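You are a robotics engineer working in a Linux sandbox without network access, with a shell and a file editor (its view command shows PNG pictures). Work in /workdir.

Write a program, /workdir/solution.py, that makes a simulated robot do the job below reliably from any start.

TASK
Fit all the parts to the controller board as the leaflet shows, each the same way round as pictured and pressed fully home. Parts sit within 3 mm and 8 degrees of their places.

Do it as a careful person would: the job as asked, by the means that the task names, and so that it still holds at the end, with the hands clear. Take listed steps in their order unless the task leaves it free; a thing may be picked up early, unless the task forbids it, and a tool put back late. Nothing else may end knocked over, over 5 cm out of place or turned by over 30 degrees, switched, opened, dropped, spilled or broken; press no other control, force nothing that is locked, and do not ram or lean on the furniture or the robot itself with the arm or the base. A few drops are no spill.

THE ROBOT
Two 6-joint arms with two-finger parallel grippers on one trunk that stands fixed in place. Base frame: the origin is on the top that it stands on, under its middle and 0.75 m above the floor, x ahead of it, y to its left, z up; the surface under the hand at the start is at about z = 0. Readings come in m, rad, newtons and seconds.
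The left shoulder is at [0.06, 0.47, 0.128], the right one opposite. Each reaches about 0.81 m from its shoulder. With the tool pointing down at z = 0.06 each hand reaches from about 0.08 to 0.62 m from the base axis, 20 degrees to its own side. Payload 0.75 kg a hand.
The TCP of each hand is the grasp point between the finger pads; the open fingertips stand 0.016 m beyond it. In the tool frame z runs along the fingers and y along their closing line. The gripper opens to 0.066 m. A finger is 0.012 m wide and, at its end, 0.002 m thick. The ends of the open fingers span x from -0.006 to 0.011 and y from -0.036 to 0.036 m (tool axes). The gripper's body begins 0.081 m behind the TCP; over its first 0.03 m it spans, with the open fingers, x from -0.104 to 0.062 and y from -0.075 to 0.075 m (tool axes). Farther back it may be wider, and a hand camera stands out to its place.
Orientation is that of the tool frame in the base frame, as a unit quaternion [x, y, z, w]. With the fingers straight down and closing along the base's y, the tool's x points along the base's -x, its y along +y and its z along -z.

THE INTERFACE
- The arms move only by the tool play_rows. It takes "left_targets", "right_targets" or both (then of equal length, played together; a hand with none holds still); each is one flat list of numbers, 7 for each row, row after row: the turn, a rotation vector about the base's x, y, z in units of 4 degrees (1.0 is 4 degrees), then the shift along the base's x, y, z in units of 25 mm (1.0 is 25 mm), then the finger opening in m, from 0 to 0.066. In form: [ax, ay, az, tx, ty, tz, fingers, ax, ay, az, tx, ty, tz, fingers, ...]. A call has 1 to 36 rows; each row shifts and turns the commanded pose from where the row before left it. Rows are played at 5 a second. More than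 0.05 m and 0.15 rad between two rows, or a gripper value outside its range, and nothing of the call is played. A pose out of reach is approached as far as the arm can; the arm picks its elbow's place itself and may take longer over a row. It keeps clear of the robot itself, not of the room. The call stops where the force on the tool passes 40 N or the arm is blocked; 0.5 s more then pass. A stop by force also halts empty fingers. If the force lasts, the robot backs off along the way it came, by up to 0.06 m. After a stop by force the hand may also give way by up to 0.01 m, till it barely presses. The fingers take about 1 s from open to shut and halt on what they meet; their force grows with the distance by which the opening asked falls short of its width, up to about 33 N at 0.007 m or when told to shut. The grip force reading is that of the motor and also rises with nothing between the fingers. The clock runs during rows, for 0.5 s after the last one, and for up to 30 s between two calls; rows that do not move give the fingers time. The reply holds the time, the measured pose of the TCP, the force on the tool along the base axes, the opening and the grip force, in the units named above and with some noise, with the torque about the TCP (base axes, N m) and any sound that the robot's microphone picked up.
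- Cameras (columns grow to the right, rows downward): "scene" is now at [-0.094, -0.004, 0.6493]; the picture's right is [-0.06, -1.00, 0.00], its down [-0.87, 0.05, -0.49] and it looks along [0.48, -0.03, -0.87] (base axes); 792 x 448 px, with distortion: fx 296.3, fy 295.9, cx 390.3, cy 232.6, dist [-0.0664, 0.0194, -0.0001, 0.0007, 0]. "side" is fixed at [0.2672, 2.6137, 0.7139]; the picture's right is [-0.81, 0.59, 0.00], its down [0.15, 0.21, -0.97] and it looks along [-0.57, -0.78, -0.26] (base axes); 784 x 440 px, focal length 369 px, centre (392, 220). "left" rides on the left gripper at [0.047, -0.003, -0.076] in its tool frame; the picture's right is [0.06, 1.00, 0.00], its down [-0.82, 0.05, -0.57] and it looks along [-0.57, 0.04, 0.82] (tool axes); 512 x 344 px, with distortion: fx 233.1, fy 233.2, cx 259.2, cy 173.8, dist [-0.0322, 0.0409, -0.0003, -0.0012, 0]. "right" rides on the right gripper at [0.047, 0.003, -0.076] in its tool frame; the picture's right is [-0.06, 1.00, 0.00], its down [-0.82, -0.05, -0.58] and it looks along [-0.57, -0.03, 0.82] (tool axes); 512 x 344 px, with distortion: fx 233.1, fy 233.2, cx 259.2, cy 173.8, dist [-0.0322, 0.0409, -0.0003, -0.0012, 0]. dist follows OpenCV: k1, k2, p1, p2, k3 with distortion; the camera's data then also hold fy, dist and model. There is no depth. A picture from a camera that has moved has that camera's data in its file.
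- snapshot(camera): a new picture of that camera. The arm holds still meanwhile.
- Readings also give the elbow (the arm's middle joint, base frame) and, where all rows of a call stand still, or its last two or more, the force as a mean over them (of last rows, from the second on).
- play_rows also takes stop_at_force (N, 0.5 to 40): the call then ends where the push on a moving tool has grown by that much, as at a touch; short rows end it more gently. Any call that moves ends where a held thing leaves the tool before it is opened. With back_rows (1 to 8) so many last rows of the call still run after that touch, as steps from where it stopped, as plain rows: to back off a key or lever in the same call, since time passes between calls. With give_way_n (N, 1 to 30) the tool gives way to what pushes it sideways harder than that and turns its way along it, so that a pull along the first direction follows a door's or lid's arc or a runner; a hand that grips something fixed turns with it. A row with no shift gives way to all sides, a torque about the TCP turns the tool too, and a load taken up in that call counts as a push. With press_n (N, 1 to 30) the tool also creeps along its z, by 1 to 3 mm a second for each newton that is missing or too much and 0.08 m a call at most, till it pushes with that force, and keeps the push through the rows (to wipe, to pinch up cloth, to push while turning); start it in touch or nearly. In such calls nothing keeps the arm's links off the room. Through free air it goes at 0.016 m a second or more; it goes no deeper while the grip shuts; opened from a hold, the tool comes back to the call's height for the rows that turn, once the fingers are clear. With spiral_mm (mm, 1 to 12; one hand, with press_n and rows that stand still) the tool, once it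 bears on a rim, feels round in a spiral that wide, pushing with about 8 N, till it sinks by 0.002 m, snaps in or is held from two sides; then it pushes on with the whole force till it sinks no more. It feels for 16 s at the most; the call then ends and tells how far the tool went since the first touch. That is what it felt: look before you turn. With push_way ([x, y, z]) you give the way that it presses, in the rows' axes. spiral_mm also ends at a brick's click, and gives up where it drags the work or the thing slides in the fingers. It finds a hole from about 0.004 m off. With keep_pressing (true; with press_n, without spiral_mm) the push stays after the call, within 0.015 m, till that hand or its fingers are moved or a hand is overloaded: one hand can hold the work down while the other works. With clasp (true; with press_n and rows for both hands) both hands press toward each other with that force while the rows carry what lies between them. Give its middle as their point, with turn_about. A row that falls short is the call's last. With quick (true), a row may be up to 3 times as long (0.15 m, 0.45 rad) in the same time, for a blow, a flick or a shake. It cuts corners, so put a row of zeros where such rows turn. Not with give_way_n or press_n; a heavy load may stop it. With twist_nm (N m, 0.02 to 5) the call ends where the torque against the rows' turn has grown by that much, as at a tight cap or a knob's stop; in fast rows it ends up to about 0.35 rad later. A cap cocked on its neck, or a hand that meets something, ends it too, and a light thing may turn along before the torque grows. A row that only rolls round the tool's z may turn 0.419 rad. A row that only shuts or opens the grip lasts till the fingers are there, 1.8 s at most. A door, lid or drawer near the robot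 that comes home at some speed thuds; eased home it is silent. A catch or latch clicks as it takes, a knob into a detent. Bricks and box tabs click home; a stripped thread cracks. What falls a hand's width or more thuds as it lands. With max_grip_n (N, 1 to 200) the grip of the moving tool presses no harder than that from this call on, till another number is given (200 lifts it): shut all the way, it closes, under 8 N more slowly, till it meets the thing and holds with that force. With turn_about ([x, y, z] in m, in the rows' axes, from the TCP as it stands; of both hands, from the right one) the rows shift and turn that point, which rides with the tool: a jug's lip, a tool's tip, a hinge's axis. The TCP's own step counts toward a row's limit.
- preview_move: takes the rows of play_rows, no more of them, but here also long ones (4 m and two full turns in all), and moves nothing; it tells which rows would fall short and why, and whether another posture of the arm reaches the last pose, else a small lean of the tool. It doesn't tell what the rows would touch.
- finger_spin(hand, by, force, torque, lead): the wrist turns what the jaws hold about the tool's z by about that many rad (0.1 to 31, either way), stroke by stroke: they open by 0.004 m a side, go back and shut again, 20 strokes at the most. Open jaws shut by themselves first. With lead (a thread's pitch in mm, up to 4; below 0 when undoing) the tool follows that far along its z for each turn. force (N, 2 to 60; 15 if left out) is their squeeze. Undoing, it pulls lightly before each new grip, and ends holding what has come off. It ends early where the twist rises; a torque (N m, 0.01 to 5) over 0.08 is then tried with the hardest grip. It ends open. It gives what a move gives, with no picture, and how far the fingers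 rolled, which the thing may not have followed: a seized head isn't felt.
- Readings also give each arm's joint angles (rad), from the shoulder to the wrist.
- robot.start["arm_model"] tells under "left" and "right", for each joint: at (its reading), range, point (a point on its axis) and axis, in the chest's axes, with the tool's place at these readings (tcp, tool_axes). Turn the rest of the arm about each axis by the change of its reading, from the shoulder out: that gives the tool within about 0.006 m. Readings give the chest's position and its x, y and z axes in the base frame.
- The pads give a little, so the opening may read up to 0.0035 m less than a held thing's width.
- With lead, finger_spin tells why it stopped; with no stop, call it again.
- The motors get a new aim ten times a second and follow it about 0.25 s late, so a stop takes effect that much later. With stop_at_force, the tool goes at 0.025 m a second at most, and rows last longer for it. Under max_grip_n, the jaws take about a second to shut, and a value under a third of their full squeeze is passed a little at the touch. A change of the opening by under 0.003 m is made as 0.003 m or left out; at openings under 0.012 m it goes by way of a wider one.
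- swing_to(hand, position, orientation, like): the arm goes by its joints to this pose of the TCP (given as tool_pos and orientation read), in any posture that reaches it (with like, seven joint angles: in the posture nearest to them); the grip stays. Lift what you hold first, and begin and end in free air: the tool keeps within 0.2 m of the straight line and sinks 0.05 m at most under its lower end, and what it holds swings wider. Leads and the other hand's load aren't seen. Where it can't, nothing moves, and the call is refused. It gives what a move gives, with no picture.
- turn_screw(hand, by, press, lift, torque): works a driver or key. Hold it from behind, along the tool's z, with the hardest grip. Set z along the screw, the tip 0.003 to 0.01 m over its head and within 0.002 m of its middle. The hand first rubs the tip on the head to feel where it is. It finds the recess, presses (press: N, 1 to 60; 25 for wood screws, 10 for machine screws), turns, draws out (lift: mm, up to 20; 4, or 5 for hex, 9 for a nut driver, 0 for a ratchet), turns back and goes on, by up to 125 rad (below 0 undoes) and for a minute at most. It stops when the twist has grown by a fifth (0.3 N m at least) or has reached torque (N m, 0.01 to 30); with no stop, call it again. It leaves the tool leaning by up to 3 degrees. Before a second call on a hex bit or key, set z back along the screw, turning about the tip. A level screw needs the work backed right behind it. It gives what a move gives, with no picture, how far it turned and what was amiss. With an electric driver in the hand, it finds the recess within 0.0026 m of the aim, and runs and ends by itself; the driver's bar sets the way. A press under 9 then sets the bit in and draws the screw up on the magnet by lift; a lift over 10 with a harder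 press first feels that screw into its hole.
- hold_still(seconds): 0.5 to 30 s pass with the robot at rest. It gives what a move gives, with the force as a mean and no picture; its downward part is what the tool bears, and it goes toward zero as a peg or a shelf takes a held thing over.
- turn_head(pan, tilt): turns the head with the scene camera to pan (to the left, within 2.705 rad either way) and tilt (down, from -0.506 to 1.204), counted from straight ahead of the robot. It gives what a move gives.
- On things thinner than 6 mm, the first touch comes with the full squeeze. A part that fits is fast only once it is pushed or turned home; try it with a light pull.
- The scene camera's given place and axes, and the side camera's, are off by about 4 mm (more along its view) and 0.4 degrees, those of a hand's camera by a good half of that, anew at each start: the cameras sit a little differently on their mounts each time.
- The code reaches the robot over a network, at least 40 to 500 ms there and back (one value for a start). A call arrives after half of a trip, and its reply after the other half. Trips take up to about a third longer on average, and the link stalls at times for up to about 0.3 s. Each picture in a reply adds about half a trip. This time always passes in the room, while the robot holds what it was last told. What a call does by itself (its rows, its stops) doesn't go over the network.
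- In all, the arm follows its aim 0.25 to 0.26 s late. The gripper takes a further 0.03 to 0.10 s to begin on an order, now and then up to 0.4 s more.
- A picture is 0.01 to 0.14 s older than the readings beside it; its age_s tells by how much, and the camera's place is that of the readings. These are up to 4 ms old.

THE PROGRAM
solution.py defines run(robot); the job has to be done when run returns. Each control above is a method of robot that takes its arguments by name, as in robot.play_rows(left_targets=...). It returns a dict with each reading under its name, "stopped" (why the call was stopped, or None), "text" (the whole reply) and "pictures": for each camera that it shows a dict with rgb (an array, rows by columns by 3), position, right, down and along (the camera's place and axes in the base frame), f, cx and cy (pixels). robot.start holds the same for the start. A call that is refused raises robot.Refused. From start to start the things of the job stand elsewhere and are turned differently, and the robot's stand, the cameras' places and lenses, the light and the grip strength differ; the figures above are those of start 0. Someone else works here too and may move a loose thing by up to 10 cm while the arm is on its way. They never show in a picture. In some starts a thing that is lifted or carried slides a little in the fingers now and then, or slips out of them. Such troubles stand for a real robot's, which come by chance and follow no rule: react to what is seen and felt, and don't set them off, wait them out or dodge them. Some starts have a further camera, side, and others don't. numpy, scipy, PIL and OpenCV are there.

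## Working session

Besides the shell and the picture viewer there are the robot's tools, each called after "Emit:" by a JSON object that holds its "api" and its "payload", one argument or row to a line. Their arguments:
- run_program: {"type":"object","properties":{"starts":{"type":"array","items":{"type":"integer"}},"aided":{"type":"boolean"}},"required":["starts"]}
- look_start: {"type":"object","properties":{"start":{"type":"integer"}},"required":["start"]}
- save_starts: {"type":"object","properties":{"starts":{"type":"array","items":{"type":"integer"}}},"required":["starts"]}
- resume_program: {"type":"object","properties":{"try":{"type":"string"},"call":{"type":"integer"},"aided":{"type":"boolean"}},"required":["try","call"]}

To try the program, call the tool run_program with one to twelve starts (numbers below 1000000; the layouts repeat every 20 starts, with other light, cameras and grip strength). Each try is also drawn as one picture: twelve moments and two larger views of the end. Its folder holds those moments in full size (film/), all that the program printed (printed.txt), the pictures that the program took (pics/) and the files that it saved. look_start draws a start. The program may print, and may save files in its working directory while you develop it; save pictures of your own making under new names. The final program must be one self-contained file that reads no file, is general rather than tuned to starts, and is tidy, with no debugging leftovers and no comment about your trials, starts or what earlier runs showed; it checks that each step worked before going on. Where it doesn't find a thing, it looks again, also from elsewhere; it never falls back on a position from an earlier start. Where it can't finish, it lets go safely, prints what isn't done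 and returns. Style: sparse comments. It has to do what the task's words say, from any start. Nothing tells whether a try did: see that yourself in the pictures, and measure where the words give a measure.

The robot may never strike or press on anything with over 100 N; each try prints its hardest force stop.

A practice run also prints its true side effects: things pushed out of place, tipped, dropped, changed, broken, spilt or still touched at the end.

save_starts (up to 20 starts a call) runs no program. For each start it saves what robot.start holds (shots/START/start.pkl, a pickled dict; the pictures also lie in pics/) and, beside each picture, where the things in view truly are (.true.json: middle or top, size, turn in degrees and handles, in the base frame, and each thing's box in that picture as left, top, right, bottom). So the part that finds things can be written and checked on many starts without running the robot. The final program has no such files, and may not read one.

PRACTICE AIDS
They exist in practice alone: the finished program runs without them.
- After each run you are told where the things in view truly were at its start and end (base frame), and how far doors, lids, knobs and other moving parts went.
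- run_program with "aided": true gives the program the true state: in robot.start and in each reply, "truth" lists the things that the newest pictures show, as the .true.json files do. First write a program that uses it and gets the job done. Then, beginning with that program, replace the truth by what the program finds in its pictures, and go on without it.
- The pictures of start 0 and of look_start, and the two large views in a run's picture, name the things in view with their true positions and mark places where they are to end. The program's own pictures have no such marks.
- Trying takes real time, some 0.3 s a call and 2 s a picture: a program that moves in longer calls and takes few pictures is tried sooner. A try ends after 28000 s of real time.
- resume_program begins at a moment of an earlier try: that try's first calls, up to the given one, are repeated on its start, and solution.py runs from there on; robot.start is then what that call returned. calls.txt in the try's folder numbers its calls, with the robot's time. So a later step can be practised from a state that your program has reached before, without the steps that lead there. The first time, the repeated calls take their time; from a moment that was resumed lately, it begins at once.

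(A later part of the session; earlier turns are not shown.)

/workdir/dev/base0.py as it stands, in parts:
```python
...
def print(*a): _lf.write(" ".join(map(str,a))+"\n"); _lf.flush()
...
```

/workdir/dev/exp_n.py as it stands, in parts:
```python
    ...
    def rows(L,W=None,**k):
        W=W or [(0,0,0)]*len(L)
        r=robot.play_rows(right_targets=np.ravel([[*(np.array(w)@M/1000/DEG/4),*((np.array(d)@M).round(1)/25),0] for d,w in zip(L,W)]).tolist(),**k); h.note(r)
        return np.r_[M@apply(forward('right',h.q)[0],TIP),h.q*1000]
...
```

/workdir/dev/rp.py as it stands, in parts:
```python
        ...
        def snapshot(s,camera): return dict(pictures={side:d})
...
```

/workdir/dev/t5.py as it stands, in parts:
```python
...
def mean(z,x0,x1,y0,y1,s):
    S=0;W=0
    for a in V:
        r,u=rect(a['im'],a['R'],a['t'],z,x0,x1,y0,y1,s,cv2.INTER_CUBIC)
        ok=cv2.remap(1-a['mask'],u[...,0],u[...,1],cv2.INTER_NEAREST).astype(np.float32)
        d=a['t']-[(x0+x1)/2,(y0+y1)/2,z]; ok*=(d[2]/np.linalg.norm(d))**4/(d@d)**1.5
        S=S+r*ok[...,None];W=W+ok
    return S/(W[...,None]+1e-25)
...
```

Emit:
{"api": "run_program", "payload": {
  "starts": [2012,2113,2214,2315,2416,2517,2618,2719,2820,2922,3024,3126]
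}}

```text
start 2012: the program ran to its end; ended at 1794 s after 828 calls; force stops 0; side effects: none; picture: runs/044_start2012/film.png
truly, at the start (base frame, m): processor module middle [0.387, 0.2, 0.018], turned -90.0 degrees; driver module middle [0.315, 0.389, 0.012], turned 179.0 degrees; driver module middle [0.37, 0.305, 0.014], turned -133.0 degrees; driver module middle [0.354, 0.222, 0.014], turned 81.0 degrees; plug-in relay middle [0.424, 0.022, 0.014], turned -111.0 degrees; blade fuse middle [0.401, 0.362, 0.002], turned 88.0 degrees; blade fuse middle [0.42, 0.157, 0.008], turned 148.0 degrees; terminal plug middle [0.283, 0.16, 0.013], turned -30.0 degrees; terminal plug middle [0.326, -0.251, 0.013], turned 163.0 degrees; terminal plug middle [0.322, -0.295, 0.007], turned -120.0 degrees; controller board middle [0.325, 0.03, 0.023], turned -90.0 degrees; controller kit board middle [0.325, 0.03, 0.008], turned -90.0 degrees; controller leaflet middle [0.577, 0.105, 0.133], turned -95.0 degrees; turntable kit board middle [0.365, 0.03, -0.207], turned -90.0 degrees; test lead middle [0.288, 0.537, 0.009]
truly, at the end (base frame, m): driver module middle [0.367, 0.008, 0.036], turned -90.0 degrees; driver module middle [0.367, 0.05, 0.036], turned -90.0 degrees; blade fuse middle [0.324, 0.035, 0.034], turned -90.0 degrees; blade fuse middle [0.324, -0.001, 0.034], turned -89.0 degrees; terminal plug middle [0.282, 0.096, 0.035], turned -90.0 degrees; terminal plug middle [0.282, 0.058, 0.035], turned -90.0 degrees; terminal plug middle [0.282, 0.02, 0.035], turned -90.0 degrees; speed knob middle [0.282, -0.042, 0.037], turned -155.0 degrees; test lead middle [0.204, 0.537, 0.009]; test lead middle [0.288, 0.537, 0.009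]; orange t-shirt middle [0.365, -0.514, 0.039], its own corners (two of the hem, then the upper outer ends) [[0.37, -0.433, 0.006], [0.388, -0.509, 0.005], [0.267, -0.53, 0.005], [0.438, -0.453, 0.007]], the middle of its top edge [0.313, -0.606, 0.006], 17% lying open; shirt tub middle [0.355, -0.505, 0.04], turned -180.0 degrees; test lead middle [0.372, 0.538, 0.009]; test lead middle [0.456, 0.538, 0.009]; controller board middle [0.325, 0.03, 0.023], turned -90.0 degrees; controller kit board middle [0.325, 0.03, 0.008], turned -90.0 degrees
truly, parts that move: brown mailer left inner wall turns from 90 (shut) to 0 (open) degrees: 0 at the start, 0 to 0 on the way, 0 at the end
processor at (-55, 0): fitted
driver at (-62, 43.1): fitted
driver at (-20, 43.1): fitted
driver at (22, 43.1): fitted
relay at (66, 43.1): fitted
relay at (66, 0): fitted
red fuse: stopped in row 17 (left hand): the held thing left the tool; the commanded pose is now the measured one
red fuse: has gone
red fuse at (-5, 0): fitted
blue fuse at (30, 0): fitted
terminal at (-66, -42.1): fitted
terminal at (-28, -42.1): fitted
terminal at (10, -42.1): fitted
power at (42, -42.1): fitted
knob at (72.1, -42.1): fitted

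start 2113: the program ran to its end; ended at 1791 s after 733 calls; force stops 0; side effects: none; picture: runs/044_start2113/film.png
truly, at the start (base frame, m): processor module middle [0.424, 0.136, 0.014], turned -69.0 degrees; driver module middle [0.419, 0.075, 0.014], turned -61.0 degrees; driver module middle [0.346, 0.106, 0.014], turned -146.0 degrees; driver module middle [0.266, 0.293, 0.012], turned -109.0 degrees; plug-in relay middle [0.39, -0.276, 0.014], turned 92.0 degrees; plug-in relay middle [0.427, -0.116, 0.014], turned -47.0 degrees; blade fuse middle [0.303, 0.225, 0.008], turned -142.0 degrees; blade fuse middle [0.424, 0.263, 0.008], turned 131.0 degrees; terminal plug middle [0.273, -0.345, 0.007], turned 113.0 degrees; terminal plug middle [0.351, -0.181, 0.013], turned 5.0 degrees; terminal plug middle [0.417, -0.343, 0.007], turned 53.0 degrees; power plug middle [0.334, -0.351, 0.006], turned 57.0 degrees; speed knob middle [0.206, 0.053, 0.008], turned -9.0 degrees; controller board middle [0.325, -0.02, 0.023], turned -90.0 degrees; controller kit board middle [0.325, -0.02, 0.008], turned -90.0 degrees; controller leaflet middle [0.57, 0.106, 0.133], turned -93.0 degrees
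truly, at the end (base frame, m): processor module middle [0.323, 0.035, 0.033], turned -90.0 degrees; driver module middle [0.366, 0.042, 0.036], turned -90.0 degrees; driver module middle [0.366, 0.0, 0.036], turned -90.0 degrees; driver module middle [0.366, -0.042, 0.036], turned -90.0 degrees; plug-in relay middle [0.323, -0.086, 0.04], turned -91.0 degrees; plug-in relay middle [0.366, -0.087, 0.04], turned -91.0 degrees; blade fuse middle [0.323, -0.016, 0.034], turned -90.0 degrees; blade fuse middle [0.323, -0.051, 0.034], turned -91.0 degrees; terminal plug middle [0.281, 0.008, 0.035], turned -90.0 degrees; terminal plug middle [0.281, 0.046, 0.035], turned -90.0 degrees; terminal plug middle [0.281, -0.031, 0.035], turned -91.0 degrees; power plug middle [0.281, -0.063, 0.035], turned -91.0 degrees; speed knob middle [0.281, -0.092, 0.037], turned -1.0 degrees; test lead middle [0.204, 0.487, 0.009]; test lead middle [0.288, 0.487, 0.009]; test lead middle [0.372, 0.488, 0.009]
processor at (-55, 0): fitted
driver at (-62, 43.1): fitted
driver at (-20, 43.1): fitted
driver at (22, 43.1): fitted
relay at (66, 43.1): fitted
relay at (66, 0): fitted
red fuse at (-5, 0): fitted
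blue fuse at (30, 0): fitted
terminal at (-66, -42.1): fitted
terminal at (-28, -42.1): fitted
terminal at (10, -42.1): fitted
power at (42, -42.1): fitted
knob at (72.1, -42.1): fitted

start 2214: the program ran to its end; ended at 1788 s after 757 calls; force stops 0; side effects: none; picture: runs/044_start2214/film.png
truly, at the start (base frame, m): processor module middle [0.284, 0.353, 0.008], turned 2.0 degrees; driver module middle [0.418, 0.208, 0.014], turned 153.0 degrees; driver module middle [0.375, 0.311, 0.014], turned 36.0 degrees; driver module middle [0.31, 0.255, 0.014], turned -63.0 degrees; plug-in relay middle [0.345, -0.231, 0.014], turned 116.0 degrees; plug-in relay middle [0.423, -0.122, 0.014], turned 3.0 degrees; blade fuse middle [0.292, 0.231, 0.008], turned 84.0 degrees; blade fuse middle [0.379, 0.347, 0.002], turned -6.0 degrees; terminal plug middle [0.414, -0.174, 0.013], turned -169.0 degrees; terminal plug middle [0.301, -0.274, 0.008], turned 34.0 degrees; terminal plug middle [0.369, -0.284, 0.007], turned -37.0 degrees; power plug middle [0.302, -0.102, 0.012], turned 165.0 degrees; speed knob middle [0.248, -0.159, 0.014], turned 118.0 degrees; controller board middle [0.325, 0.03, 0.023], turned -90.0 degrees; controller kit board middle [0.325, 0.03, 0.008], turned -90.0 degrees; controller leaflet middle [0.571, -0.019, 0.133], turned -90.0 degrees
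truly, at the end (base frame, m): processor module middle [0.323, 0.085, 0.033], turned -90.0 degrees; driver module middle [0.366, 0.093, 0.036], turned -91.0 degrees; driver module middle [0.367, 0.009, 0.036], turned -90.0 degrees; driver module middle [0.366, 0.051, 0.036], turned -90.0 degrees; plug-in relay middle [0.324, -0.036, 0.04], turned -90.0 degrees; plug-in relay middle [0.367, -0.036, 0.04], turned -90.0 degrees; blade fuse middle [0.324, 0.035, 0.034], turned -90.0 degrees; blade fuse middle [0.324, 0.0, 0.034], turned -90.0 degrees; terminal plug middle [0.281, 0.097, 0.035], turned -90.0 degrees; terminal plug middle [0.282, 0.058, 0.035], turned -90.0 degrees; terminal plug middle [0.282, 0.02, 0.035], turned -90.0 degrees; power plug middle [0.282, -0.012, 0.035], turned -90.0 degrees; speed knob middle [0.282, -0.042, 0.037], turned 109.0 degrees; test lead middle [0.204, 0.537, 0.009]; orange t-shirt middle [0.365, -0.514, 0.039], its own corners (two of the hem, then the upper outer ends) [[0.37, -0.433, 0.006], [0.388, -0.509, 0.005], [0.267, -0.53, 0.005], [0.438, -0.453, 0.007]], the middle of its top edge [0.313, -0.606, 0.006], 17% lying open; shirt tub middle [0.355, -0.505, 0.04], turned -180.0 degrees
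processor: has shifted in the fingers
processor at (-55, 0): fitted
driver at (-62, 43.1): fitted
driver at (-20, 43.1): fitted
driver at (22, 43.1): fitted
relay at (66, 43.1): fitted
relay at (66, 0): fitted
red fuse at (-5, 0): fitted
blue fuse at (30, 0): fitted
terminal at (-66, -42.1): fitted
terminal at (-28, -42.1): fitted
terminal at (10, -42.1): fitted
power at (42, -42.1): fitted
knob at (72.1, -42.1): fitted

start 2315: the program ran to its end; ended at 1828 s after 800 calls; force stops 0; side effects: none; picture: runs/044_start2315/film.png
truly, at the start (base frame, m): processor module middle [0.331, 0.202, 0.014], turned 2.0 degrees; driver module middle [0.277, 0.11, 0.023], turned 92.0 degrees; driver module middle [0.404, 0.157, 0.014], turned -37.0 degrees; driver module middle [0.379, 0.251, 0.008], turned -154.0 degrees; plug-in relay middle [0.323, -0.394, 0.008], turned 32.0 degrees; plug-in relay middle [0.338, -0.203, 0.014], turned -96.0 degrees; blade fuse middle [0.382, 0.056, 0.008], turned 163.0 degrees; blade fuse middle [0.3, 0.051, 0.008], turned 147.0 degrees; terminal plug middle [0.409, -0.239, 0.013], turned 177.0 degrees; terminal plug middle [0.273, -0.4, 0.007], turned 65.0 degrees; terminal plug middle [0.417, -0.314, 0.013], turned 14.0 degrees; power plug middle [0.37, -0.368, 0.006], turned -167.0 degrees; speed knob middle [0.2, -0.058, 0.008], turned 95.0 degrees; controller board middle [0.325, -0.07, 0.023], turned -90.0 degrees; controller kit board middle [0.325, -0.07, 0.008], turned -90.0 degrees; controller leaflet middle [0.595, 0.048, 0.133], turned -90.0 degrees
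truly, at the end (base frame, m): processor module middle [0.323, -0.014, 0.033], turned -90.0 degrees; driver module middle [0.366, -0.007, 0.036], turned -90.0 degrees; driver module middle [0.366, -0.049, 0.036], turned -90.0 degrees; driver module middle [0.366, -0.091, 0.036], turned -90.0 degrees; plug-in relay middle [0.323, -0.135, 0.04], turned -90.0 degrees; plug-in relay middle [0.366, -0.135, 0.04], turned -90.0 degrees; blade fuse middle [0.323, -0.064, 0.034], turned -90.0 degrees; blade fuse middle [0.323, -0.099, 0.034], turned -90.0 degrees; terminal plug middle [0.281, -0.003, 0.035], turned -90.0 degrees; terminal plug middle [0.281, -0.079, 0.035], turned -90.0 degrees; terminal plug middle [0.281, -0.041, 0.035], turned -90.0 degrees; power plug middle [0.281, -0.111, 0.035], turned -90.0 degrees; speed knob middle [0.281, -0.141, 0.037], turned -163.0 degrees; test lead middle [0.204, 0.437, 0.009]; test lead middle [0.288, 0.437, 0.009]; test lead middle [0.372, 0.437, 0.009]
processor: has shifted in the fingers
processor at (-55, 0): fitted
driver: has gone
driver at (-62, 43.1): fitted
driver at (-20, 43.1): fitted
driver at (22, 43.1): fitted
relay at (66, 43.1): fitted
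relay at (66, 0): fitted
red fuse at (-5, 0): fitted
blue fuse at (30, 0): fitted
terminal at (-66, -42.1): fitted
terminal at (-28, -42.1): fitted
terminal at (10, -42.1): fitted
power at (42, -42.1): fitted
knob at (72.1, -42.1): fitted

start 2416: the program ran to its end; ended at 1890 s after 800 calls; force stops 0; side effects: none; picture: runs/044_start2416/film.png
truly, at the start (base frame, m): processor module middle [0.255, 0.308, 0.008], turned -147.0 degrees; driver module middle [0.332, 0.188, 0.014], turned 169.0 degrees; driver module middle [0.382, 0.293, 0.012], turned -75.0 degrees; driver module middle [0.417, -0.013, 0.014], turned -114.0 degrees; plug-in relay middle [0.388, -0.294, 0.014], turned -18.0 degrees; plug-in relay middle [0.425, -0.347, 0.008], turned -108.0 degrees; blade fuse middle [0.421, 0.12, 0.008], turned -122.0 degrees; blade fuse middle [0.417, 0.201, 0.008], turned 47.0 degrees; terminal plug middle [0.314, -0.212, 0.013], turned 150.0 degrees; terminal plug middle [0.273, -0.325, 0.007], turned 143.0 degrees; terminal plug middle [0.348, -0.159, 0.013], turned 154.0 degrees; power plug middle [0.316, -0.281, 0.012], turned 64.0 degrees; controller board middle [0.325, -0.02, 0.023], turned -90.0 degrees; controller kit board middle [0.325, -0.02, 0.008], turned -90.0 degrees; controller leaflet middle [0.587, -0.042, 0.133], turned -100.0 degrees; test lead middle [0.288, 0.487, 0.009]
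truly, at the end (base frame, m): processor module middle [0.324, 0.035, 0.033], turned -91.0 degrees; driver module middle [0.367, 0.042, 0.036], turned -90.0 degrees; driver module middle [0.367, 0.0, 0.036], turned -90.0 degrees; blade fuse middle [0.324, -0.016, 0.034], turned -90.0 degrees; terminal plug middle [0.282, 0.008, 0.035], turned -90.0 degrees; terminal plug middle [0.282, 0.046, 0.035], turned -90.0 degrees; speed knob middle [0.282, -0.092, 0.037], turned 125.0 degrees; test lead middle [0.204, 0.487, 0.009]; test lead middle [0.288, 0.487, 0.009]; test lead middle [0.372, 0.488, 0.009]; shirt tub middle [0.355, -0.555, 0.04], turned -180.0 degrees; orange t-shirt middle [0.365, -0.564, 0.039], its own corners (two of the hem, then the upper outer ends) [[0.37, -0.483, 0.006], [0.388, -0.559, 0.005], [0.267, -0.58, 0.005], [0.438, -0.503, 0.007]], the middle of its top edge [0.313, -0.656, 0.006], 17% lying open; test lead middle [0.456, 0.488, 0.009]; lead board middle [0.456, 0.518, 0.003], turned 0.0 degrees; controller board middle [0.325, -0.02, 0.023], turned -90.0 degrees; controller kit board middle [0.325, -0.02, 0.008], turned -90.0 degrees
truly, parts that move: brown mailer left inner wall turns from 90 (shut) to 0 (open) degrees: 0 at the start, 0 to 0 on the way, 0 at the end
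processor: has shifted in the fingers
processor at (-55, 0): fitted
driver: the fingers can't get at it
driver at (-62, 43.1): fitted
driver at (-20, 43.1): fitted
driver: the fingers can't get at it
driver at (22, 43.1): fitted
relay at (66, 43.1): fitted
relay at (66, 0): fitted
red fuse at (-5, 0): fitted
blue fuse at (30, 0): fitted
terminal at (-66, -42.1): fitted
terminal at (-28, -42.1): fitted
terminal at (10, -42.1): fitted
power at (42, -42.1): fitted
knob at (72.1, -42.1): fitted

start 2517: the program ran to its end; ended at 1846 s after 713 calls; force stops 0; side effects: none; picture: runs/044_start2517/film.png
truly, at the start (base frame, m): processor module middle [0.367, 0.255, 0.016], turned 75.0 degrees; driver module middle [0.302, 0.315, 0.014], turned -13.0 degrees; driver module middle [0.359, 0.347, 0.01], turned -147.0 degrees; driver module middle [0.399, 0.379, 0.012], turned -174.0 degrees; plug-in relay middle [0.317, -0.297, 0.008], turned 46.0 degrees; plug-in relay middle [0.417, -0.258, 0.014], turned -95.0 degrees; blade fuse middle [0.333, 0.17, 0.008], turned 6.0 degrees; blade fuse middle [0.412, 0.083, 0.008], turned 88.0 degrees; terminal plug middle [0.295, -0.119, 0.013], turned 33.0 degrees; terminal plug middle [0.29, -0.228, 0.013], turned 45.0 degrees; terminal plug middle [0.421, -0.15, 0.013], turned -160.0 degrees; power plug middle [0.366, -0.27, 0.006], turned -164.0 degrees; controller board middle [0.325, 0.03, 0.023], turned -90.0 degrees; controller kit board middle [0.325, 0.03, 0.008], turned -90.0 degrees; controller leaflet middle [0.556, 0.107, 0.133], turned -90.0 degrees; test lead middle [0.288, 0.537, 0.009]
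truly, at the end (base frame, m): processor module middle [0.324, 0.085, 0.032], turned -91.0 degrees; driver module middle [0.367, 0.008, 0.036], turned -90.0 degrees; plug-in relay middle [0.324, -0.036, 0.04], turned -90.0 degrees; plug-in relay middle [0.367, -0.036, 0.04], turned -90.0 degrees; terminal plug middle [0.282, 0.096, 0.035], turned -91.0 degrees; terminal plug middle [0.282, 0.02, 0.035], turned -90.0 degrees; terminal plug middle [0.282, 0.058, 0.035], turned -90.0 degrees; power plug middle [0.282, -0.012, 0.035], turned -90.0 degrees; speed knob middle [0.282, -0.042, 0.037], turned 94.0 degrees; test lead middle [0.204, 0.537, 0.009]; orange t-shirt middle [0.365, -0.514, 0.039], its own corners (two of the hem, then the upper outer ends) [[0.37, -0.433, 0.006], [0.388, -0.509, 0.005], [0.267, -0.53, 0.005], [0.438, -0.453, 0.007]], the middle of its top edge [0.313, -0.606, 0.006], 17% lying open; shirt tub middle [0.355, -0.505, 0.04], turned -180.0 degrees; test lead middle [0.288, 0.537, 0.009]; test lead middle [0.372, 0.538, 0.009]; test lead middle [0.456, 0.538, 0.009]; controller board middle [0.325, 0.03, 0.023], turned -90.0 degrees
truly, parts that move: brown mailer left inner wall turns from 90 (shut) to 0 (open) degrees: 0 at the start, 0 to 0 on the way, 0 at the end
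processor at (-55, 0): fitted
driver at (-62, 43.1): fitted
driver at (-20, 43.1): fitted
driver at (22, 43.1): fitted
relay at (66, 43.1): fitted
relay at (66, 0): fitted
red fuse at (-5, 0): fitted
blue fuse at (30, 0): fitted
terminal at (-66, -42.1): fitted
terminal at (-28, -42.1): fitted
terminal at (10, -42.1): fitted
power at (42, -42.1): fitted
knob at (72.1, -42.1): fitted

start 2618: the program ran to its end; ended at 1570 s after 697 calls; force stops 0; side effects: none; picture: runs/044_start2618/film.png
truly, at the start (base frame, m): processor module middle [0.379, 0.294, 0.014], turned 174.0 degrees; driver module middle [0.333, 0.2, 0.022], turned -90.0 degrees; driver module middle [0.406, 0.38, 0.012], turned -148.0 degrees; driver module middle [0.321, 0.234, 0.014], turned -10.0 degrees; plug-in relay middle [0.353, -0.097, 0.014], turned 140.0 degrees; plug-in relay middle [0.412, -0.179, 0.014], turned -43.0 degrees; blade fuse middle [0.348, 0.161, 0.008], turned 138.0 degrees; blade fuse middle [0.417, 0.177, 0.008], turned 41.0 degrees; terminal plug middle [0.415, 0.018, 0.013], turned 93.0 degrees; terminal plug middle [0.397, -0.256, 0.013], turned -163.0 degrees; terminal plug middle [0.308, -0.247, 0.013], turned -77.0 degrees; power plug middle [0.295, -0.294, 0.006], turned 2.0 degrees; controller board middle [0.325, 0.03, 0.023], turned -90.0 degrees; controller kit board middle [0.325, 0.03, 0.008], turned -90.0 degrees; controller leaflet middle [0.581, 0.087, 0.133], turned -86.0 degrees; test lead middle [0.372, 0.537, 0.009]
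truly, at the end (base frame, m): processor module middle [0.324, 0.085, 0.032], turned -90.0 degrees; driver module middle [0.367, 0.008, 0.036], turned -90.0 degrees; driver module middle [0.367, 0.05, 0.036], turned -90.0 degrees; blade fuse middle [0.324, 0.034, 0.034], turned -89.0 degrees; blade fuse middle [0.324, -0.001, 0.034], turned -90.0 degrees; terminal plug middle [0.282, 0.096, 0.035], turned -90.0 degrees; terminal plug middle [0.282, 0.02, 0.035], turned -90.0 degrees; terminal plug middle [0.282, 0.058, 0.035], turned -91.0 degrees; test lead middle [0.204, 0.537, 0.009]; orange t-shirt middle [0.365, -0.514, 0.039], its own corners (two of the hem, then the upper outer ends) [[0.37, -0.433, 0.006], [0.388, -0.509, 0.005], [0.267, -0.53, 0.005], [0.438, -0.453, 0.007]], the middle of its top edge [0.312, -0.606, 0.006], 17% lying open; shirt tub middle [0.355, -0.505, 0.04], turned 180.0 degrees; test lead middle [0.288, 0.537, 0.009]; test lead middle [0.372, 0.537, 0.009]; test lead middle [0.456, 0.537, 0.009]; controller board middle [0.325, 0.03, 0.023], turned -90.0 degrees; controller kit board middle [0.325, 0.03, 0.008], turned -90.0 degrees
processor at (-55, 0): fitted
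driver at (-62, 43.1): fitted
driver at (-20, 43.1): fitted
driver at (22, 43.1): fitted
relay at (66, 43.1): fitted
relay at (66, 0): fitted
red fuse at (-5, 0): fitted
blue fuse at (30, 0): fitted
terminal at (-66, -42.1): fitted
terminal at (-28, -42.1): fitted
terminal at (10, -42.1): fitted
power at (42, -42.1): fitted
knob at (72.1, -42.1): fitted

start 2719: the program ran to its end; ended at 1713 s after 759 calls; force stops 0; side effects: none; picture: runs/044_start2719/film.png
truly, at the start (base frame, m): processor module middle [0.39, 0.245, 0.008], turned 136.0 degrees; driver module middle [0.319, 0.139, 0.014], turned -55.0 degrees; driver module middle [0.358, 0.142, 0.014], turned 64.0 degrees; driver module middle [0.415, 0.14, 0.014], turned 51.0 degrees; plug-in relay middle [0.424, 0.019, 0.014], turned -100.0 degrees; plug-in relay middle [0.398, -0.355, 0.014], turned -4.0 degrees; blade fuse middle [0.296, 0.26, 0.002], turned 172.0 degrees; blade fuse middle [0.424, 0.089, 0.008], turned -176.0 degrees; terminal plug middle [0.287, -0.383, 0.007], turned -155.0 degrees; terminal plug middle [0.372, -0.209, 0.013], turned 92.0 degrees; terminal plug middle [0.36, -0.342, 0.013], turned -32.0 degrees; power plug middle [0.388, -0.401, 0.006], turned -177.0 degrees; controller board middle [0.325, -0.07, 0.023], turned -90.0 degrees; controller kit board middle [0.325, -0.07, 0.008], turned -90.0 degrees; test lead middle [0.372, 0.438, 0.009]; test lead middle [0.288, 0.437, 0.009]
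truly, at the end (base frame, m): processor module middle [0.324, -0.015, 0.033], turned -90.0 degrees; plug-in relay middle [0.324, -0.136, 0.04], turned -90.0 degrees; terminal plug middle [0.282, -0.08, 0.035], turned -91.0 degrees; terminal plug middle [0.282, -0.042, 0.035], turned -91.0 degrees; power plug middle [0.282, -0.112, 0.035], turned -91.0 degrees; speed knob middle [0.282, -0.142, 0.037], turned 18.0 degrees; test lead middle [0.204, 0.437, 0.009]; test lead middle [0.288, 0.437, 0.009]; test lead middle [0.372, 0.438, 0.009]; test lead middle [0.456, 0.438, 0.009]; lead board middle [0.456, 0.468, 0.003], turned 0.0 degrees; controller board middle [0.325, -0.07, 0.023], turned -90.0 degrees; controller kit board middle [0.325, -0.07, 0.008], turned -90.0 degrees; shirt tub middle [0.355, -0.605, 0.04], turned -180.0 degrees; orange t-shirt middle [0.365, -0.614, 0.039], its own corners (two of the hem, then the upper outer ends) [[0.37, -0.533, 0.006], [0.388, -0.609, 0.005], [0.267, -0.63, 0.005], [0.438, -0.553, 0.007]], the middle of its top edge [0.313, -0.706, 0.006], 17% lying open; test lead middle [0.54, 0.437, 0.009]
processor at (-55, 0): fitted
driver at (-62, 43.1): fitted
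driver at (-20, 43.1): fitted
driver at (22, 43.1): fitted
relay at (66, 43.1): fitted
relay at (66, 0): fitted
red fuse at (-5, 0): fitted
blue fuse at (30, 0): fitted
terminal at (-66, -42.1): fitted
terminal at (-28, -42.1): fitted
terminal at (10, -42.1): fitted
power at (42, -42.1): fitted
knob at (72.1, -42.1): fitted

start 2820: the program ran to its end; ended at 2150 s after 825 calls; force stops 0; side effects: none; picture: runs/044_start2820/film.png
truly, at the start (base frame, m): processor module middle [0.275, 0.251, 0.008], turned 58.0 degrees; driver module middle [0.391, -0.205, 0.014], turned -174.0 degrees; driver module middle [0.364, 0.236, 0.012], turned 78.0 degrees; driver module middle [0.45, 0.159, 0.012], turned 78.0 degrees; plug-in relay middle [0.331, -0.193, 0.014], turned -53.0 degrees; plug-in relay middle [0.399, -0.328, 0.014], turned -55.0 degrees; blade fuse middle [0.312, 0.172, 0.008], turned -61.0 degrees; blade fuse middle [0.316, 0.076, 0.008], turned -145.0 degrees; terminal plug middle [0.343, -0.39, 0.007], turned -67.0 degrees; terminal plug middle [0.398, -0.374, 0.007], turned -156.0 degrees; terminal plug middle [0.316, -0.267, 0.013], turned -36.0 degrees; power plug middle [0.391, -0.268, 0.012], turned -21.0 degrees; speed knob middle [0.225, -0.216, 0.014], turned 58.0 degrees; controller board middle [0.325, -0.07, 0.023], turned -90.0 degrees; controller leaflet middle [0.579, -0.153, 0.133], turned -99.0 degrees; controller kit board middle [0.325, -0.07, 0.008], turned -90.0 degrees
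truly, at the end (base frame, m): processor module middle [0.324, -0.015, 0.033], turned -90.0 degrees; driver module middle [0.367, -0.05, 0.036], turned -90.0 degrees; driver module middle [0.367, -0.092, 0.036], turned -90.0 degrees; driver module middle [0.367, -0.008, 0.036], turned -90.0 degrees; plug-in relay middle [0.367, -0.136, 0.04], turned -90.0 degrees; plug-in relay middle [0.324, -0.136, 0.04], turned -90.0 degrees; blade fuse middle [0.324, -0.065, 0.034], turned -90.0 degrees; blade fuse middle [0.324, -0.1, 0.034], turned -90.0 degrees; terminal plug middle [0.282, -0.08, 0.035], turned -90.0 degrees; terminal plug middle [0.282, -0.042, 0.035], turned -90.0 degrees; terminal plug middle [0.282, -0.004, 0.035], turned -90.0 degrees; power plug middle [0.282, -0.112, 0.035], turned -90.0 degrees; speed knob middle [0.282, -0.142, 0.037], turned 61.0 degrees; test lead middle [0.204, 0.437, 0.009]; test lead middle [0.288, 0.437, 0.009]; test lead middle [0.372, 0.438, 0.009]
processor: stands the other way round
processor at (-55, 0): fitted
driver at (-62, 43.1): fitted
driver at (-20, 43.1): fitted
driver at (22, 43.1): fitted
relay at (66, 43.1): fitted
relay at (66, 0): fitted
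red fuse: the fingers can't get at it
red fuse at (-5, 0): fitted
blue fuse at (30, 0): fitted
terminal at (-66, -42.1): fitted
terminal at (-28, -42.1): fitted
terminal at (10, -42.1): fitted
power: has shifted in the fingers
power at (42, -42.1): fitted
knob at (72.1, -42.1): fitted

start 2922: the program ran to its end; ended at 1746 s after 767 calls; force stops 0; side effects: none; picture: runs/044_start2922/film.png
truly, at the start (base frame, m): processor module middle [0.346, 0.26, 0.008], turned 118.0 degrees; driver module middle [0.426, 0.07, 0.014], turned 162.0 degrees; driver module middle [0.276, 0.255, 0.008], turned 42.0 degrees; driver module middle [0.453, -0.049, 0.012], turned 96.0 degrees; plug-in relay middle [0.335, 0.068, 0.014], turned 24.0 degrees; plug-in relay middle [0.278, -0.212, 0.014], turned 103.0 degrees; blade fuse middle [0.31, 0.238, 0.002], turned -52.0 degrees; blade fuse middle [0.405, 0.206, 0.008], turned 108.0 degrees; terminal plug middle [0.302, -0.331, 0.013], turned 1.0 degrees; terminal plug middle [0.423, -0.24, 0.013], turned 104.0 degrees; terminal plug middle [0.363, -0.242, 0.013], turned 9.0 degrees; power plug middle [0.39, -0.201, 0.012], turned 163.0 degrees; speed knob middle [0.244, -0.248, 0.014], turned 104.0 degrees; controller board middle [0.325, -0.07, 0.023], turned -90.0 degrees; controller kit board middle [0.325, -0.07, 0.008], turned -90.0 degrees; controller leaflet middle [0.556, -0.064, 0.133], turned -91.0 degrees
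truly, at the end (base frame, m): processor module middle [0.324, -0.015, 0.032], turned -91.0 degrees; driver module middle [0.367, -0.051, 0.036], turned -90.0 degrees; driver module middle [0.367, -0.093, 0.036], turned -90.0 degrees; driver module middle [0.367, -0.009, 0.036], turned -90.0 degrees; plug-in relay middle [0.324, -0.137, 0.04], turned -89.0 degrees; plug-in relay middle [0.367, -0.137, 0.04], turned -90.0 degrees; blade fuse middle [0.324, -0.066, 0.034], turned -90.0 degrees; blade fuse middle [0.324, -0.101, 0.034], turned -90.0 degrees; terminal plug middle [0.282, -0.081, 0.035], turned -90.0 degrees; terminal plug middle [0.282, -0.043, 0.035], turned -90.0 degrees; terminal plug middle [0.282, -0.005, 0.035], turned -90.0 degrees; power plug middle [0.282, -0.113, 0.035], turned -90.0 degrees; speed knob middle [0.282, -0.142, 0.037], turned 105.0 degrees; test lead middle [0.204, 0.437, 0.009]; test lead middle [0.288, 0.437, 0.009]; test lead middle [0.372, 0.437, 0.009]
processor: isn't held as it should be
processor at (-55, 0): fitted
driver at (-62, 43.1): fitted
driver at (-20, 43.1): fitted
driver at (22, 43.1): fitted
relay at (66, 43.1): fitted
relay at (66, 0): fitted
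red fuse at (-5, 0): fitted
blue fuse at (30, 0): fitted
terminal at (-66, -42.1): fitted
terminal at (-28, -42.1): fitted
terminal at (10, -42.1): fitted
power at (42, -42.1): fitted
knob at (72.1, -42.1): fitted

start 3024: the program ran to its end; ended at 1486 s after 682 calls; force stops 0; side effects: none; picture: runs/044_start3024/film.png
truly, at the start (base frame, m): processor module middle [0.42, 0.129, 0.014], turned -91.0 degrees; driver module middle [0.372, 0.141, 0.014], turned 4.0 degrees; driver module middle [0.346, 0.061, 0.014], turned 106.0 degrees; driver module middle [0.296, 0.271, 0.012], turned -127.0 degrees; plug-in relay middle [0.378, -0.197, 0.014], turned -74.0 degrees; plug-in relay middle [0.423, -0.129, 0.014], turned 4.0 degrees; blade fuse middle [0.277, 0.052, 0.008], turned -15.0 degrees; blade fuse middle [0.28, 0.213, 0.008], turned 112.0 degrees; terminal plug middle [0.298, -0.289, 0.013], turned -164.0 degrees; terminal plug middle [0.412, -0.378, 0.007], turned 101.0 degrees; terminal plug middle [0.358, -0.276, 0.013], turned 80.0 degrees; power plug middle [0.333, -0.332, 0.012], turned -14.0 degrees; speed knob middle [0.209, -0.188, 0.008], turned -172.0 degrees; controller board middle [0.325, -0.07, 0.023], turned -90.0 degrees; controller kit board middle [0.325, -0.07, 0.008], turned -90.0 degrees; controller leaflet middle [0.609, -0.159, 0.133], turned -87.0 degrees
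truly, at the end (base frame, m): processor module middle [0.324, -0.015, 0.033], turned -90.0 degrees; driver module middle [0.367, -0.05, 0.036], turned -90.0 degrees; driver module middle [0.367, -0.008, 0.036], turned -90.0 degrees; driver module middle [0.367, -0.092, 0.036], turned -89.0 degrees; plug-in relay middle [0.324, -0.136, 0.04], turned -90.0 degrees; plug-in relay middle [0.367, -0.136, 0.04], turned -88.0 degrees; blade fuse middle [0.324, -0.066, 0.034], turned -90.0 degrees; blade fuse middle [0.324, -0.101, 0.034], turned -90.0 degrees; terminal plug middle [0.282, -0.042, 0.035], turned -89.0 degrees; terminal plug middle [0.282, -0.081, 0.035], turned -90.0 degrees; terminal plug middle [0.282, -0.004, 0.035], turned -89.0 degrees; power plug middle [0.282, -0.112, 0.035], turned -90.0 degrees; speed knob middle [0.282, -0.142, 0.037], turned -159.0 degrees; test lead middle [0.204, 0.437, 0.009]; test lead middle [0.288, 0.437, 0.009]; test lead middle [0.372, 0.437, 0.009]
processor at (-55, 0): fitted
driver at (-62, 43.1): fitted
driver at (-20, 43.1): fitted
driver at (22, 43.1): fitted
relay at (66, 43.1): fitted
relay at (66, 0): fitted
red fuse at (-5, 0): fitted
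blue fuse at (30, 0): fitted
terminal at (-66, -42.1): fitted
terminal at (-28, -42.1): fitted
terminal at (10, -42.1): fitted
power at (42, -42.1): fitted
knob at (72.1, -42.1): fitted

start 3126: the program ran to its end; ended at 2061 s after 850 calls; force stops 0; side effects: none; picture: runs/044_start3126/film.png
truly, at the start (base frame, m): processor module middle [0.425, 0.172, 0.014], turned -140.0 degrees; driver module middle [0.302, 0.116, 0.014], turned 112.0 degrees; driver module middle [0.396, 0.241, 0.008], turned 75.0 degrees; driver module middle [0.283, 0.228, 0.01], turned 22.0 degrees; plug-in relay middle [0.275, -0.347, 0.014], turned -40.0 degrees; plug-in relay middle [0.321, -0.355, 0.014], turned 107.0 degrees; blade fuse middle [0.416, 0.09, 0.008], turned 107.0 degrees; blade fuse middle [0.361, 0.106, 0.008], turned 95.0 degrees; terminal plug middle [0.38, -0.333, 0.013], turned 0.0 degrees; terminal plug middle [0.394, -0.373, 0.008], turned -25.0 degrees; terminal plug middle [0.416, -0.231, 0.013], turned -156.0 degrees; power plug middle [0.414, -0.305, 0.012], turned 126.0 degrees; speed knob middle [0.224, -0.013, 0.014], turned -178.0 degrees; controller board middle [0.325, -0.07, 0.023], turned -90.0 degrees; controller kit board middle [0.325, -0.07, 0.008], turned -90.0 degrees; controller leaflet middle [0.561, -0.137, 0.133], turned -93.0 degrees
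truly, at the end (base frame, m): processor module middle [0.324, -0.015, 0.033], turned -90.0 degrees; driver module middle [0.367, -0.008, 0.036], turned -89.0 degrees; driver module middle [0.367, -0.05, 0.036], turned -90.0 degrees; driver module middle [0.367, -0.092, 0.036], turned -89.0 degrees; plug-in relay middle [0.324, -0.136, 0.04], turned -89.0 degrees; plug-in relay middle [0.367, -0.136, 0.04], turned -89.0 degrees; blade fuse middle [0.324, -0.066, 0.034], turned -89.0 degrees; blade fuse middle [0.324, -0.101, 0.034], turned -89.0 degrees; terminal plug middle [0.282, -0.042, 0.035], turned -90.0 degrees; terminal plug middle [0.282, -0.081, 0.035], turned -89.0 degrees; terminal plug middle [0.282, -0.004, 0.035], turned -90.0 degrees; power plug middle [0.282, -0.112, 0.035], turned -89.0 degrees; speed knob middle [0.282, -0.142, 0.037], turned -179.0 degrees; test lead middle [0.204, 0.437, 0.009]; test lead middle [0.288, 0.437, 0.009]; test lead middle [0.372, 0.437, 0.009]
processor: isn't held as it should be
processor: has gone
processor: stands the other way round
processor at (-55, 0): fitted
driver at (-62, 43.1): fitted
driver at (-20, 43.1): fitted
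driver at (22, 43.1): fitted
relay at (66, 43.1): fitted
relay at (66, 0): fitted
red fuse at (-5, 0): fitted
blue fuse at (30, 0): fitted
terminal at (-66, -42.1): fitted
terminal at (-28, -42.1): fitted
terminal: isn't where it was
terminal at (10, -42.1): fitted
power at (42, -42.1): fitted
knob at (72.1, -42.1): fitted
```

```bash
cd /workdir; for s in 2012 2416 2517 2618 2719; do echo $s; ls runs/044_start$s; ls runs/044_start$s/film | tr '\n' ' '; echo; ls runs/044_start$s/pics/*.png | tail -4; done
```

```text
2012
calls.txt
film
film.png
pics
printed.txt
solution.py
00_0s.png 01_41s.png 02_121s.png 03_180s.png 04_270s.png 05_418s.png 06_588s.png 07_905s.png 08_1064s.png 09_1252s.png 10_1546s.png 11_1794s.png 
runs/044_start2012/pics/864_right.png
runs/044_start2012/pics/874_right.png
runs/044_start2012/pics/877_right.png
runs/044_start2012/pics/886_right.png
2416
calls.txt
film
film.png
pics
printed.txt
solution.py
00_0s.png 01_52s.png 02_99s.png 03_173s.png 04_294s.png 05_421s.png 06_666s.png 07_879s.png 08_1084s.png 09_1342s.png 10_1576s.png 11_1890s.png 
runs/044_start2416/pics/842_right.png
runs/044_start2416/pics/850_right.png
runs/044_start2416/pics/853_right.png
runs/044_start2416/pics/861_right.png
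2517
calls.txt
film
film.png
pics
printed.txt
solution.py
00_0s.png 01_42s.png 02_108s.png 03_173s.png 04_263s.png 05_430s.png 06_622s.png 07_972s.png 08_1141s.png 09_1334s.png 10_1650s.png 11_1846s.png 
runs/044_start2517/pics/751_left.png
runs/044_start2517/pics/759_left.png
runs/044_start2517/pics/762_left.png
runs/044_start2517/pics/771_left.png
2618
calls.txt
film
film.png
pics
printed.txt
solution.py
00_0s.png 01_41s.png 02_93s.png 03_159s.png 04_239s.png 05_348s.png 06_559s.png 07_768s.png 08_1004s.png 09_1174s.png 10_1371s.png 11_1570s.png 
runs/044_start2618/pics/733_right.png
runs/044_start2618/pics/740_right.png
runs/044_start2618/pics/743_right.png
runs/044_start2618/pics/752_right.png
2719
calls.txt
film
film.png
pics
printed.txt
solution.py
00_0s.png 01_43s.png 02_102s.png 03_177s.png 04_263s.png 05_379s.png 06_601s.png 07_839s.png 08_1038s.png 09_1219s.png 10_1516s.png 11_1713s.png 
runs/044_start2719/pics/797_right.png
runs/044_start2719/pics/805_right.png
runs/044_start2719/pics/808_right.png
runs/044_start2719/pics/816_right.png
```

View /workdir/runs/044_start2719/film.png

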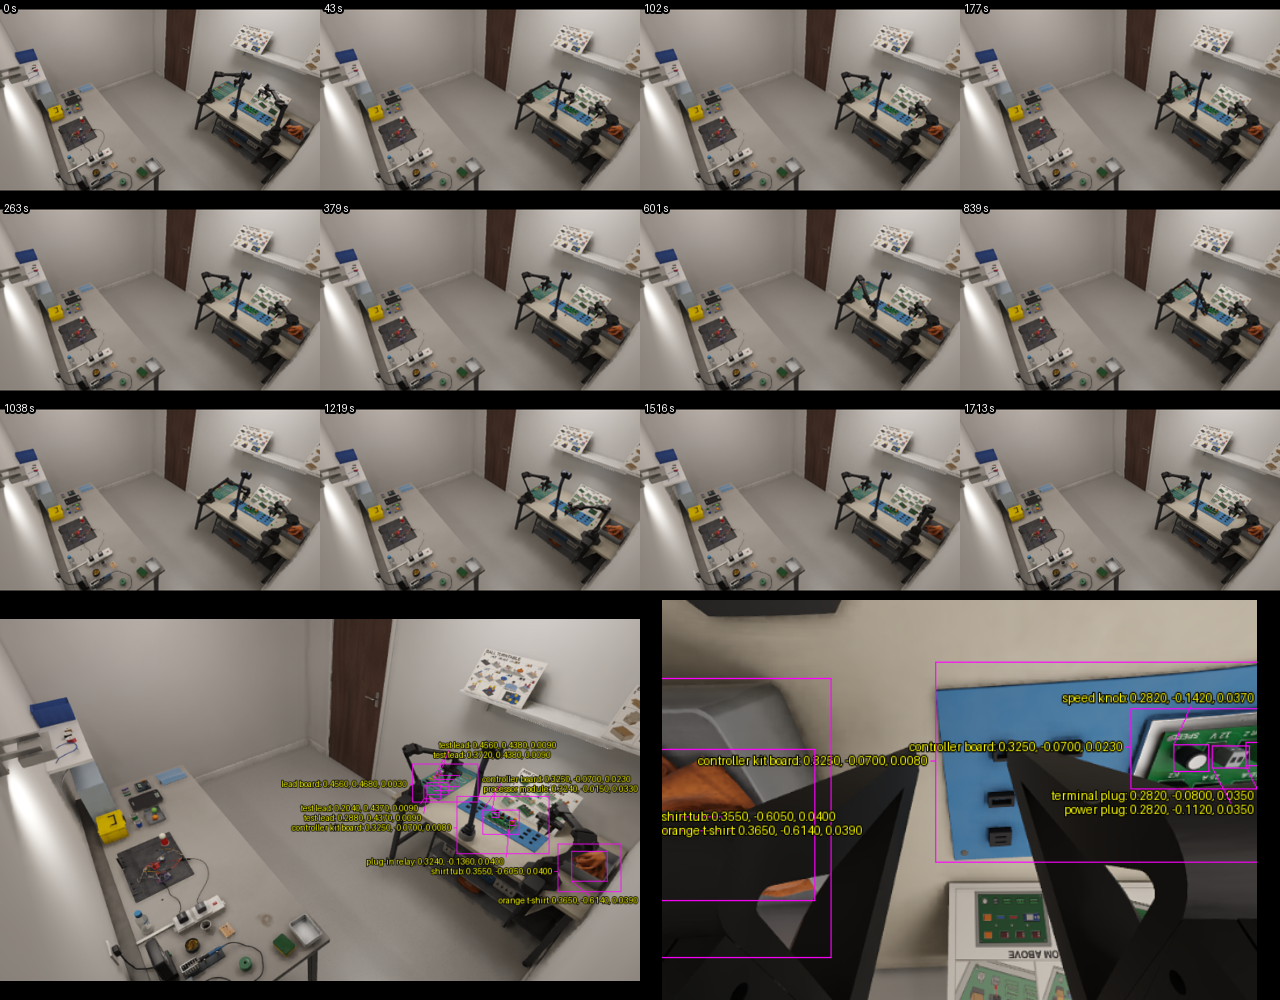

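```bash
cd /workdir; cat > dev/endsheet.py <<'E'
import sys,glob,cv2,numpy as np
run=sys.argv[1]; rows=[]
for s in sys.argv[3:]:
    fs=sorted(glob.glob(f'runs/{run}_start{s}/pics/*.png'), key=lambda f:int(f.split('/')[-1].split('_')[0]))
    ims=[cv2.imread(f) for f in fs[-14:]]
    # the ones with most green
    g=[((im[...,1].astype(int)-im[...,2]>25)&(im[...,1].astype(int)-im[...,0]>15)).mean() for im in ims]
    pick=[len(ims)-1]+[k for k in np.argsort(g)[::-1] if k!=len(ims)-1][:2]
    row=[]
    for k in pick:
        im=ims[k].copy(); cv2.putText(im,f"{s} {fs[-14:][k].split('/')[-1]}",(4,16),0,0.5,(0,255,255),1); row.append(im)
    rows.append(np.hstack(row))
cv2.imwrite(sys.argv[2],np.vstack(rows))
E
python3 dev/endsheet.py 044 /tmp/e1.png 2012 2416 2517; python3 dev/endsheet.py 044 /tmp/e2.png 2618 2719
```

```text
(no output)
```

View /tmp/e1.png

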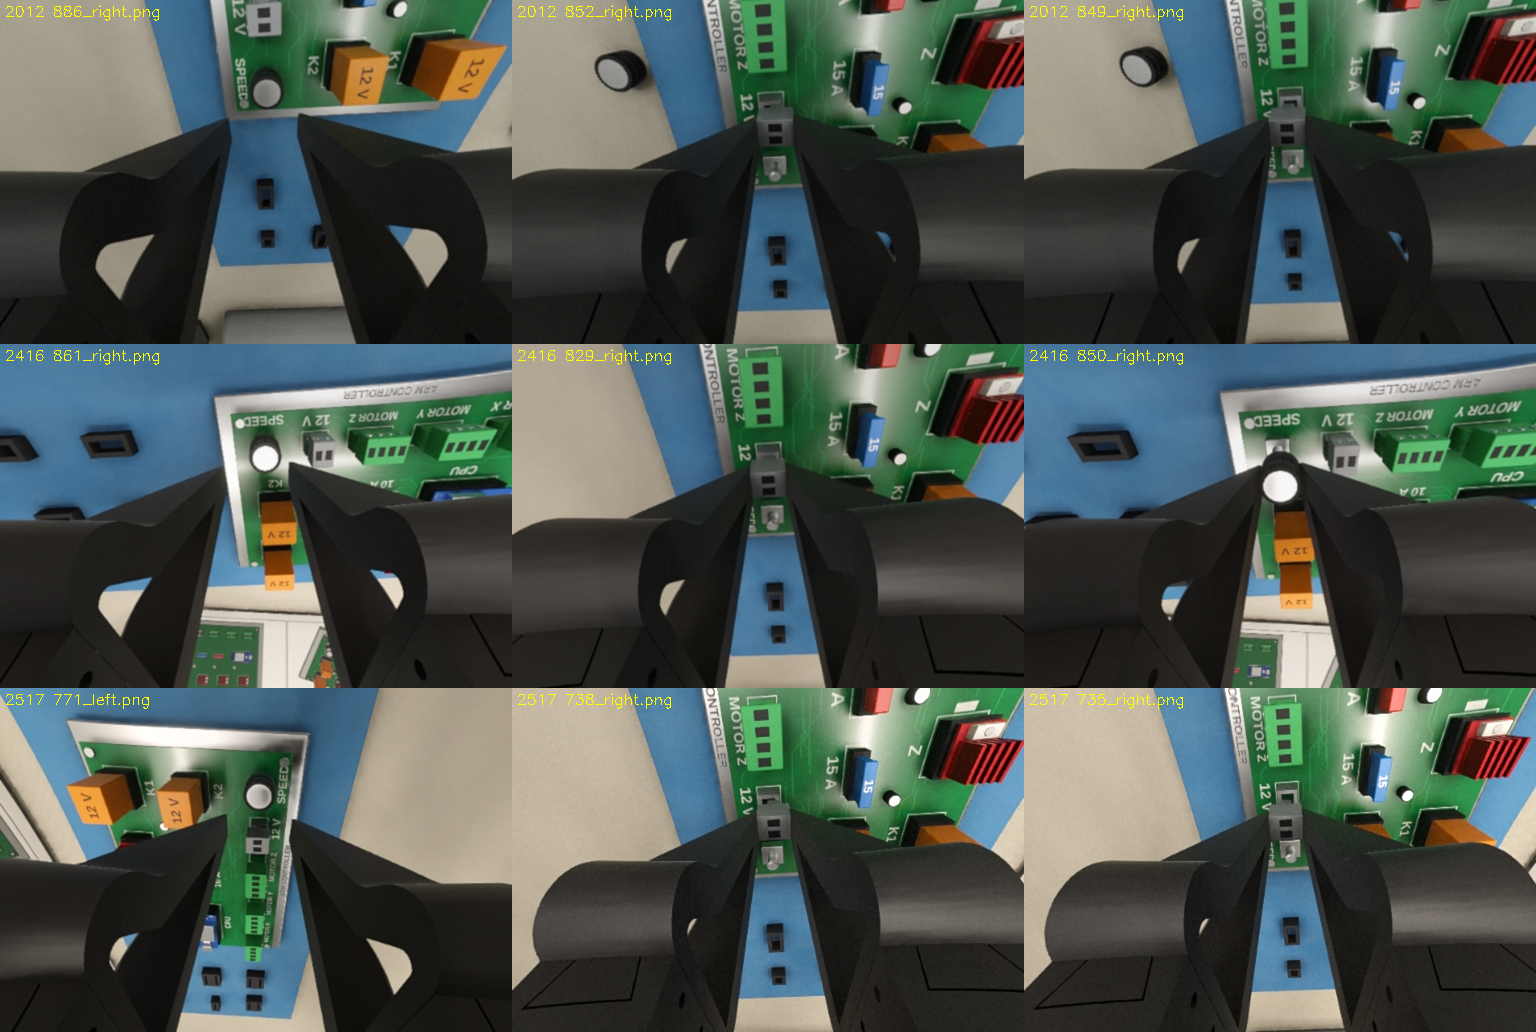

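View /tmp/e2.png

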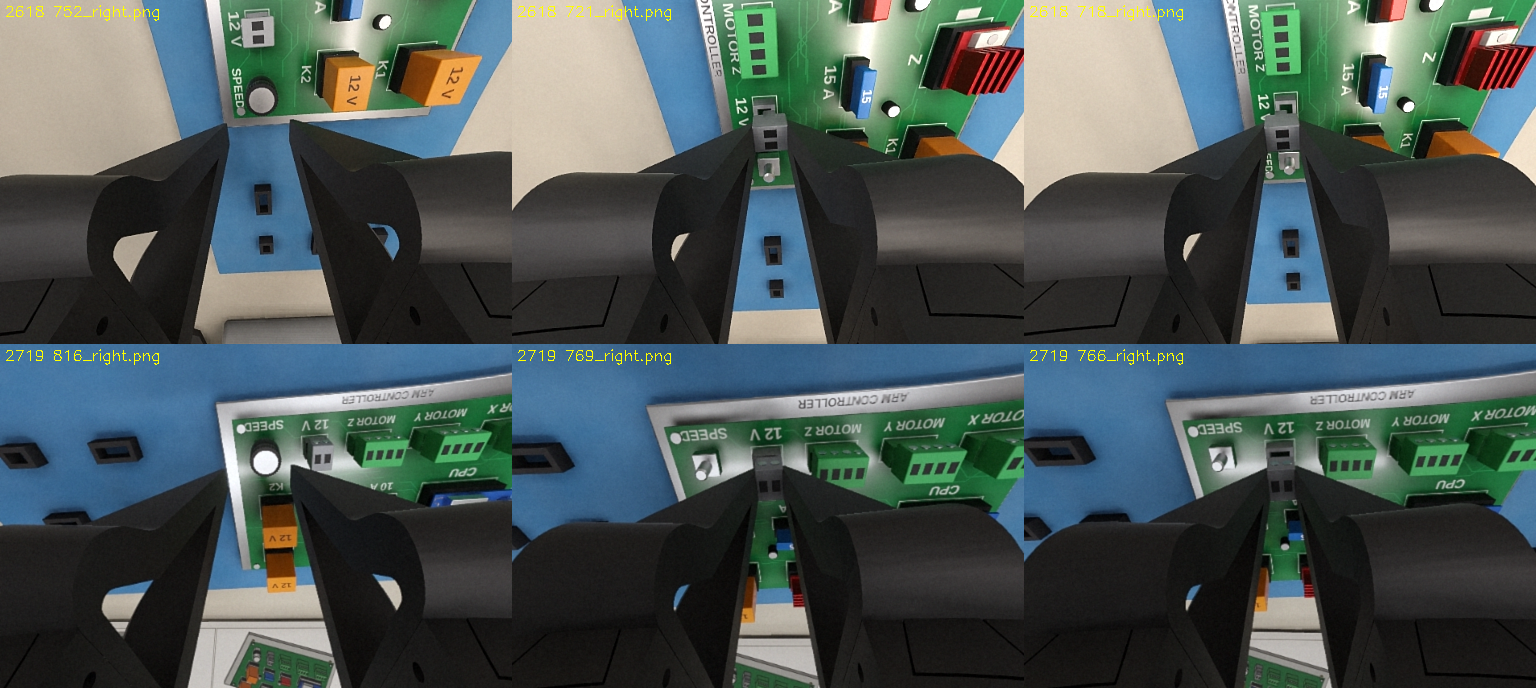

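```bash
cd /workdir; for s in 2012 2416 2517 2618 2719; do tail -1 runs/044_start$s/calls.txt | cut -c1-150; done
cat > solution.py <<'E'
def run(robot):
    reply = robot.snapshot(camera="scene")
    print(type(reply["truth"]))
    truth = reply["truth"]
    things = truth if isinstance(truth, list) else [t for v in truth.values() for t in (v if isinstance(v, list) else [v])]
    for t in things:
        s = str({k: v for k, v in t.items() if "box" not in k and "size" not in k}) if isinstance(t, dict) else str(t)
        if any(w in s for w in ("module", "relay", "fuse", "plug", "knob")):
            print(s[:170])
E
```

```text
828 1793.9 s play_rows
800 1889.5 s play_rows
713 1846.2 s play_rows
697 1570.3 s play_rows
759 1712.6 s play_rows
```

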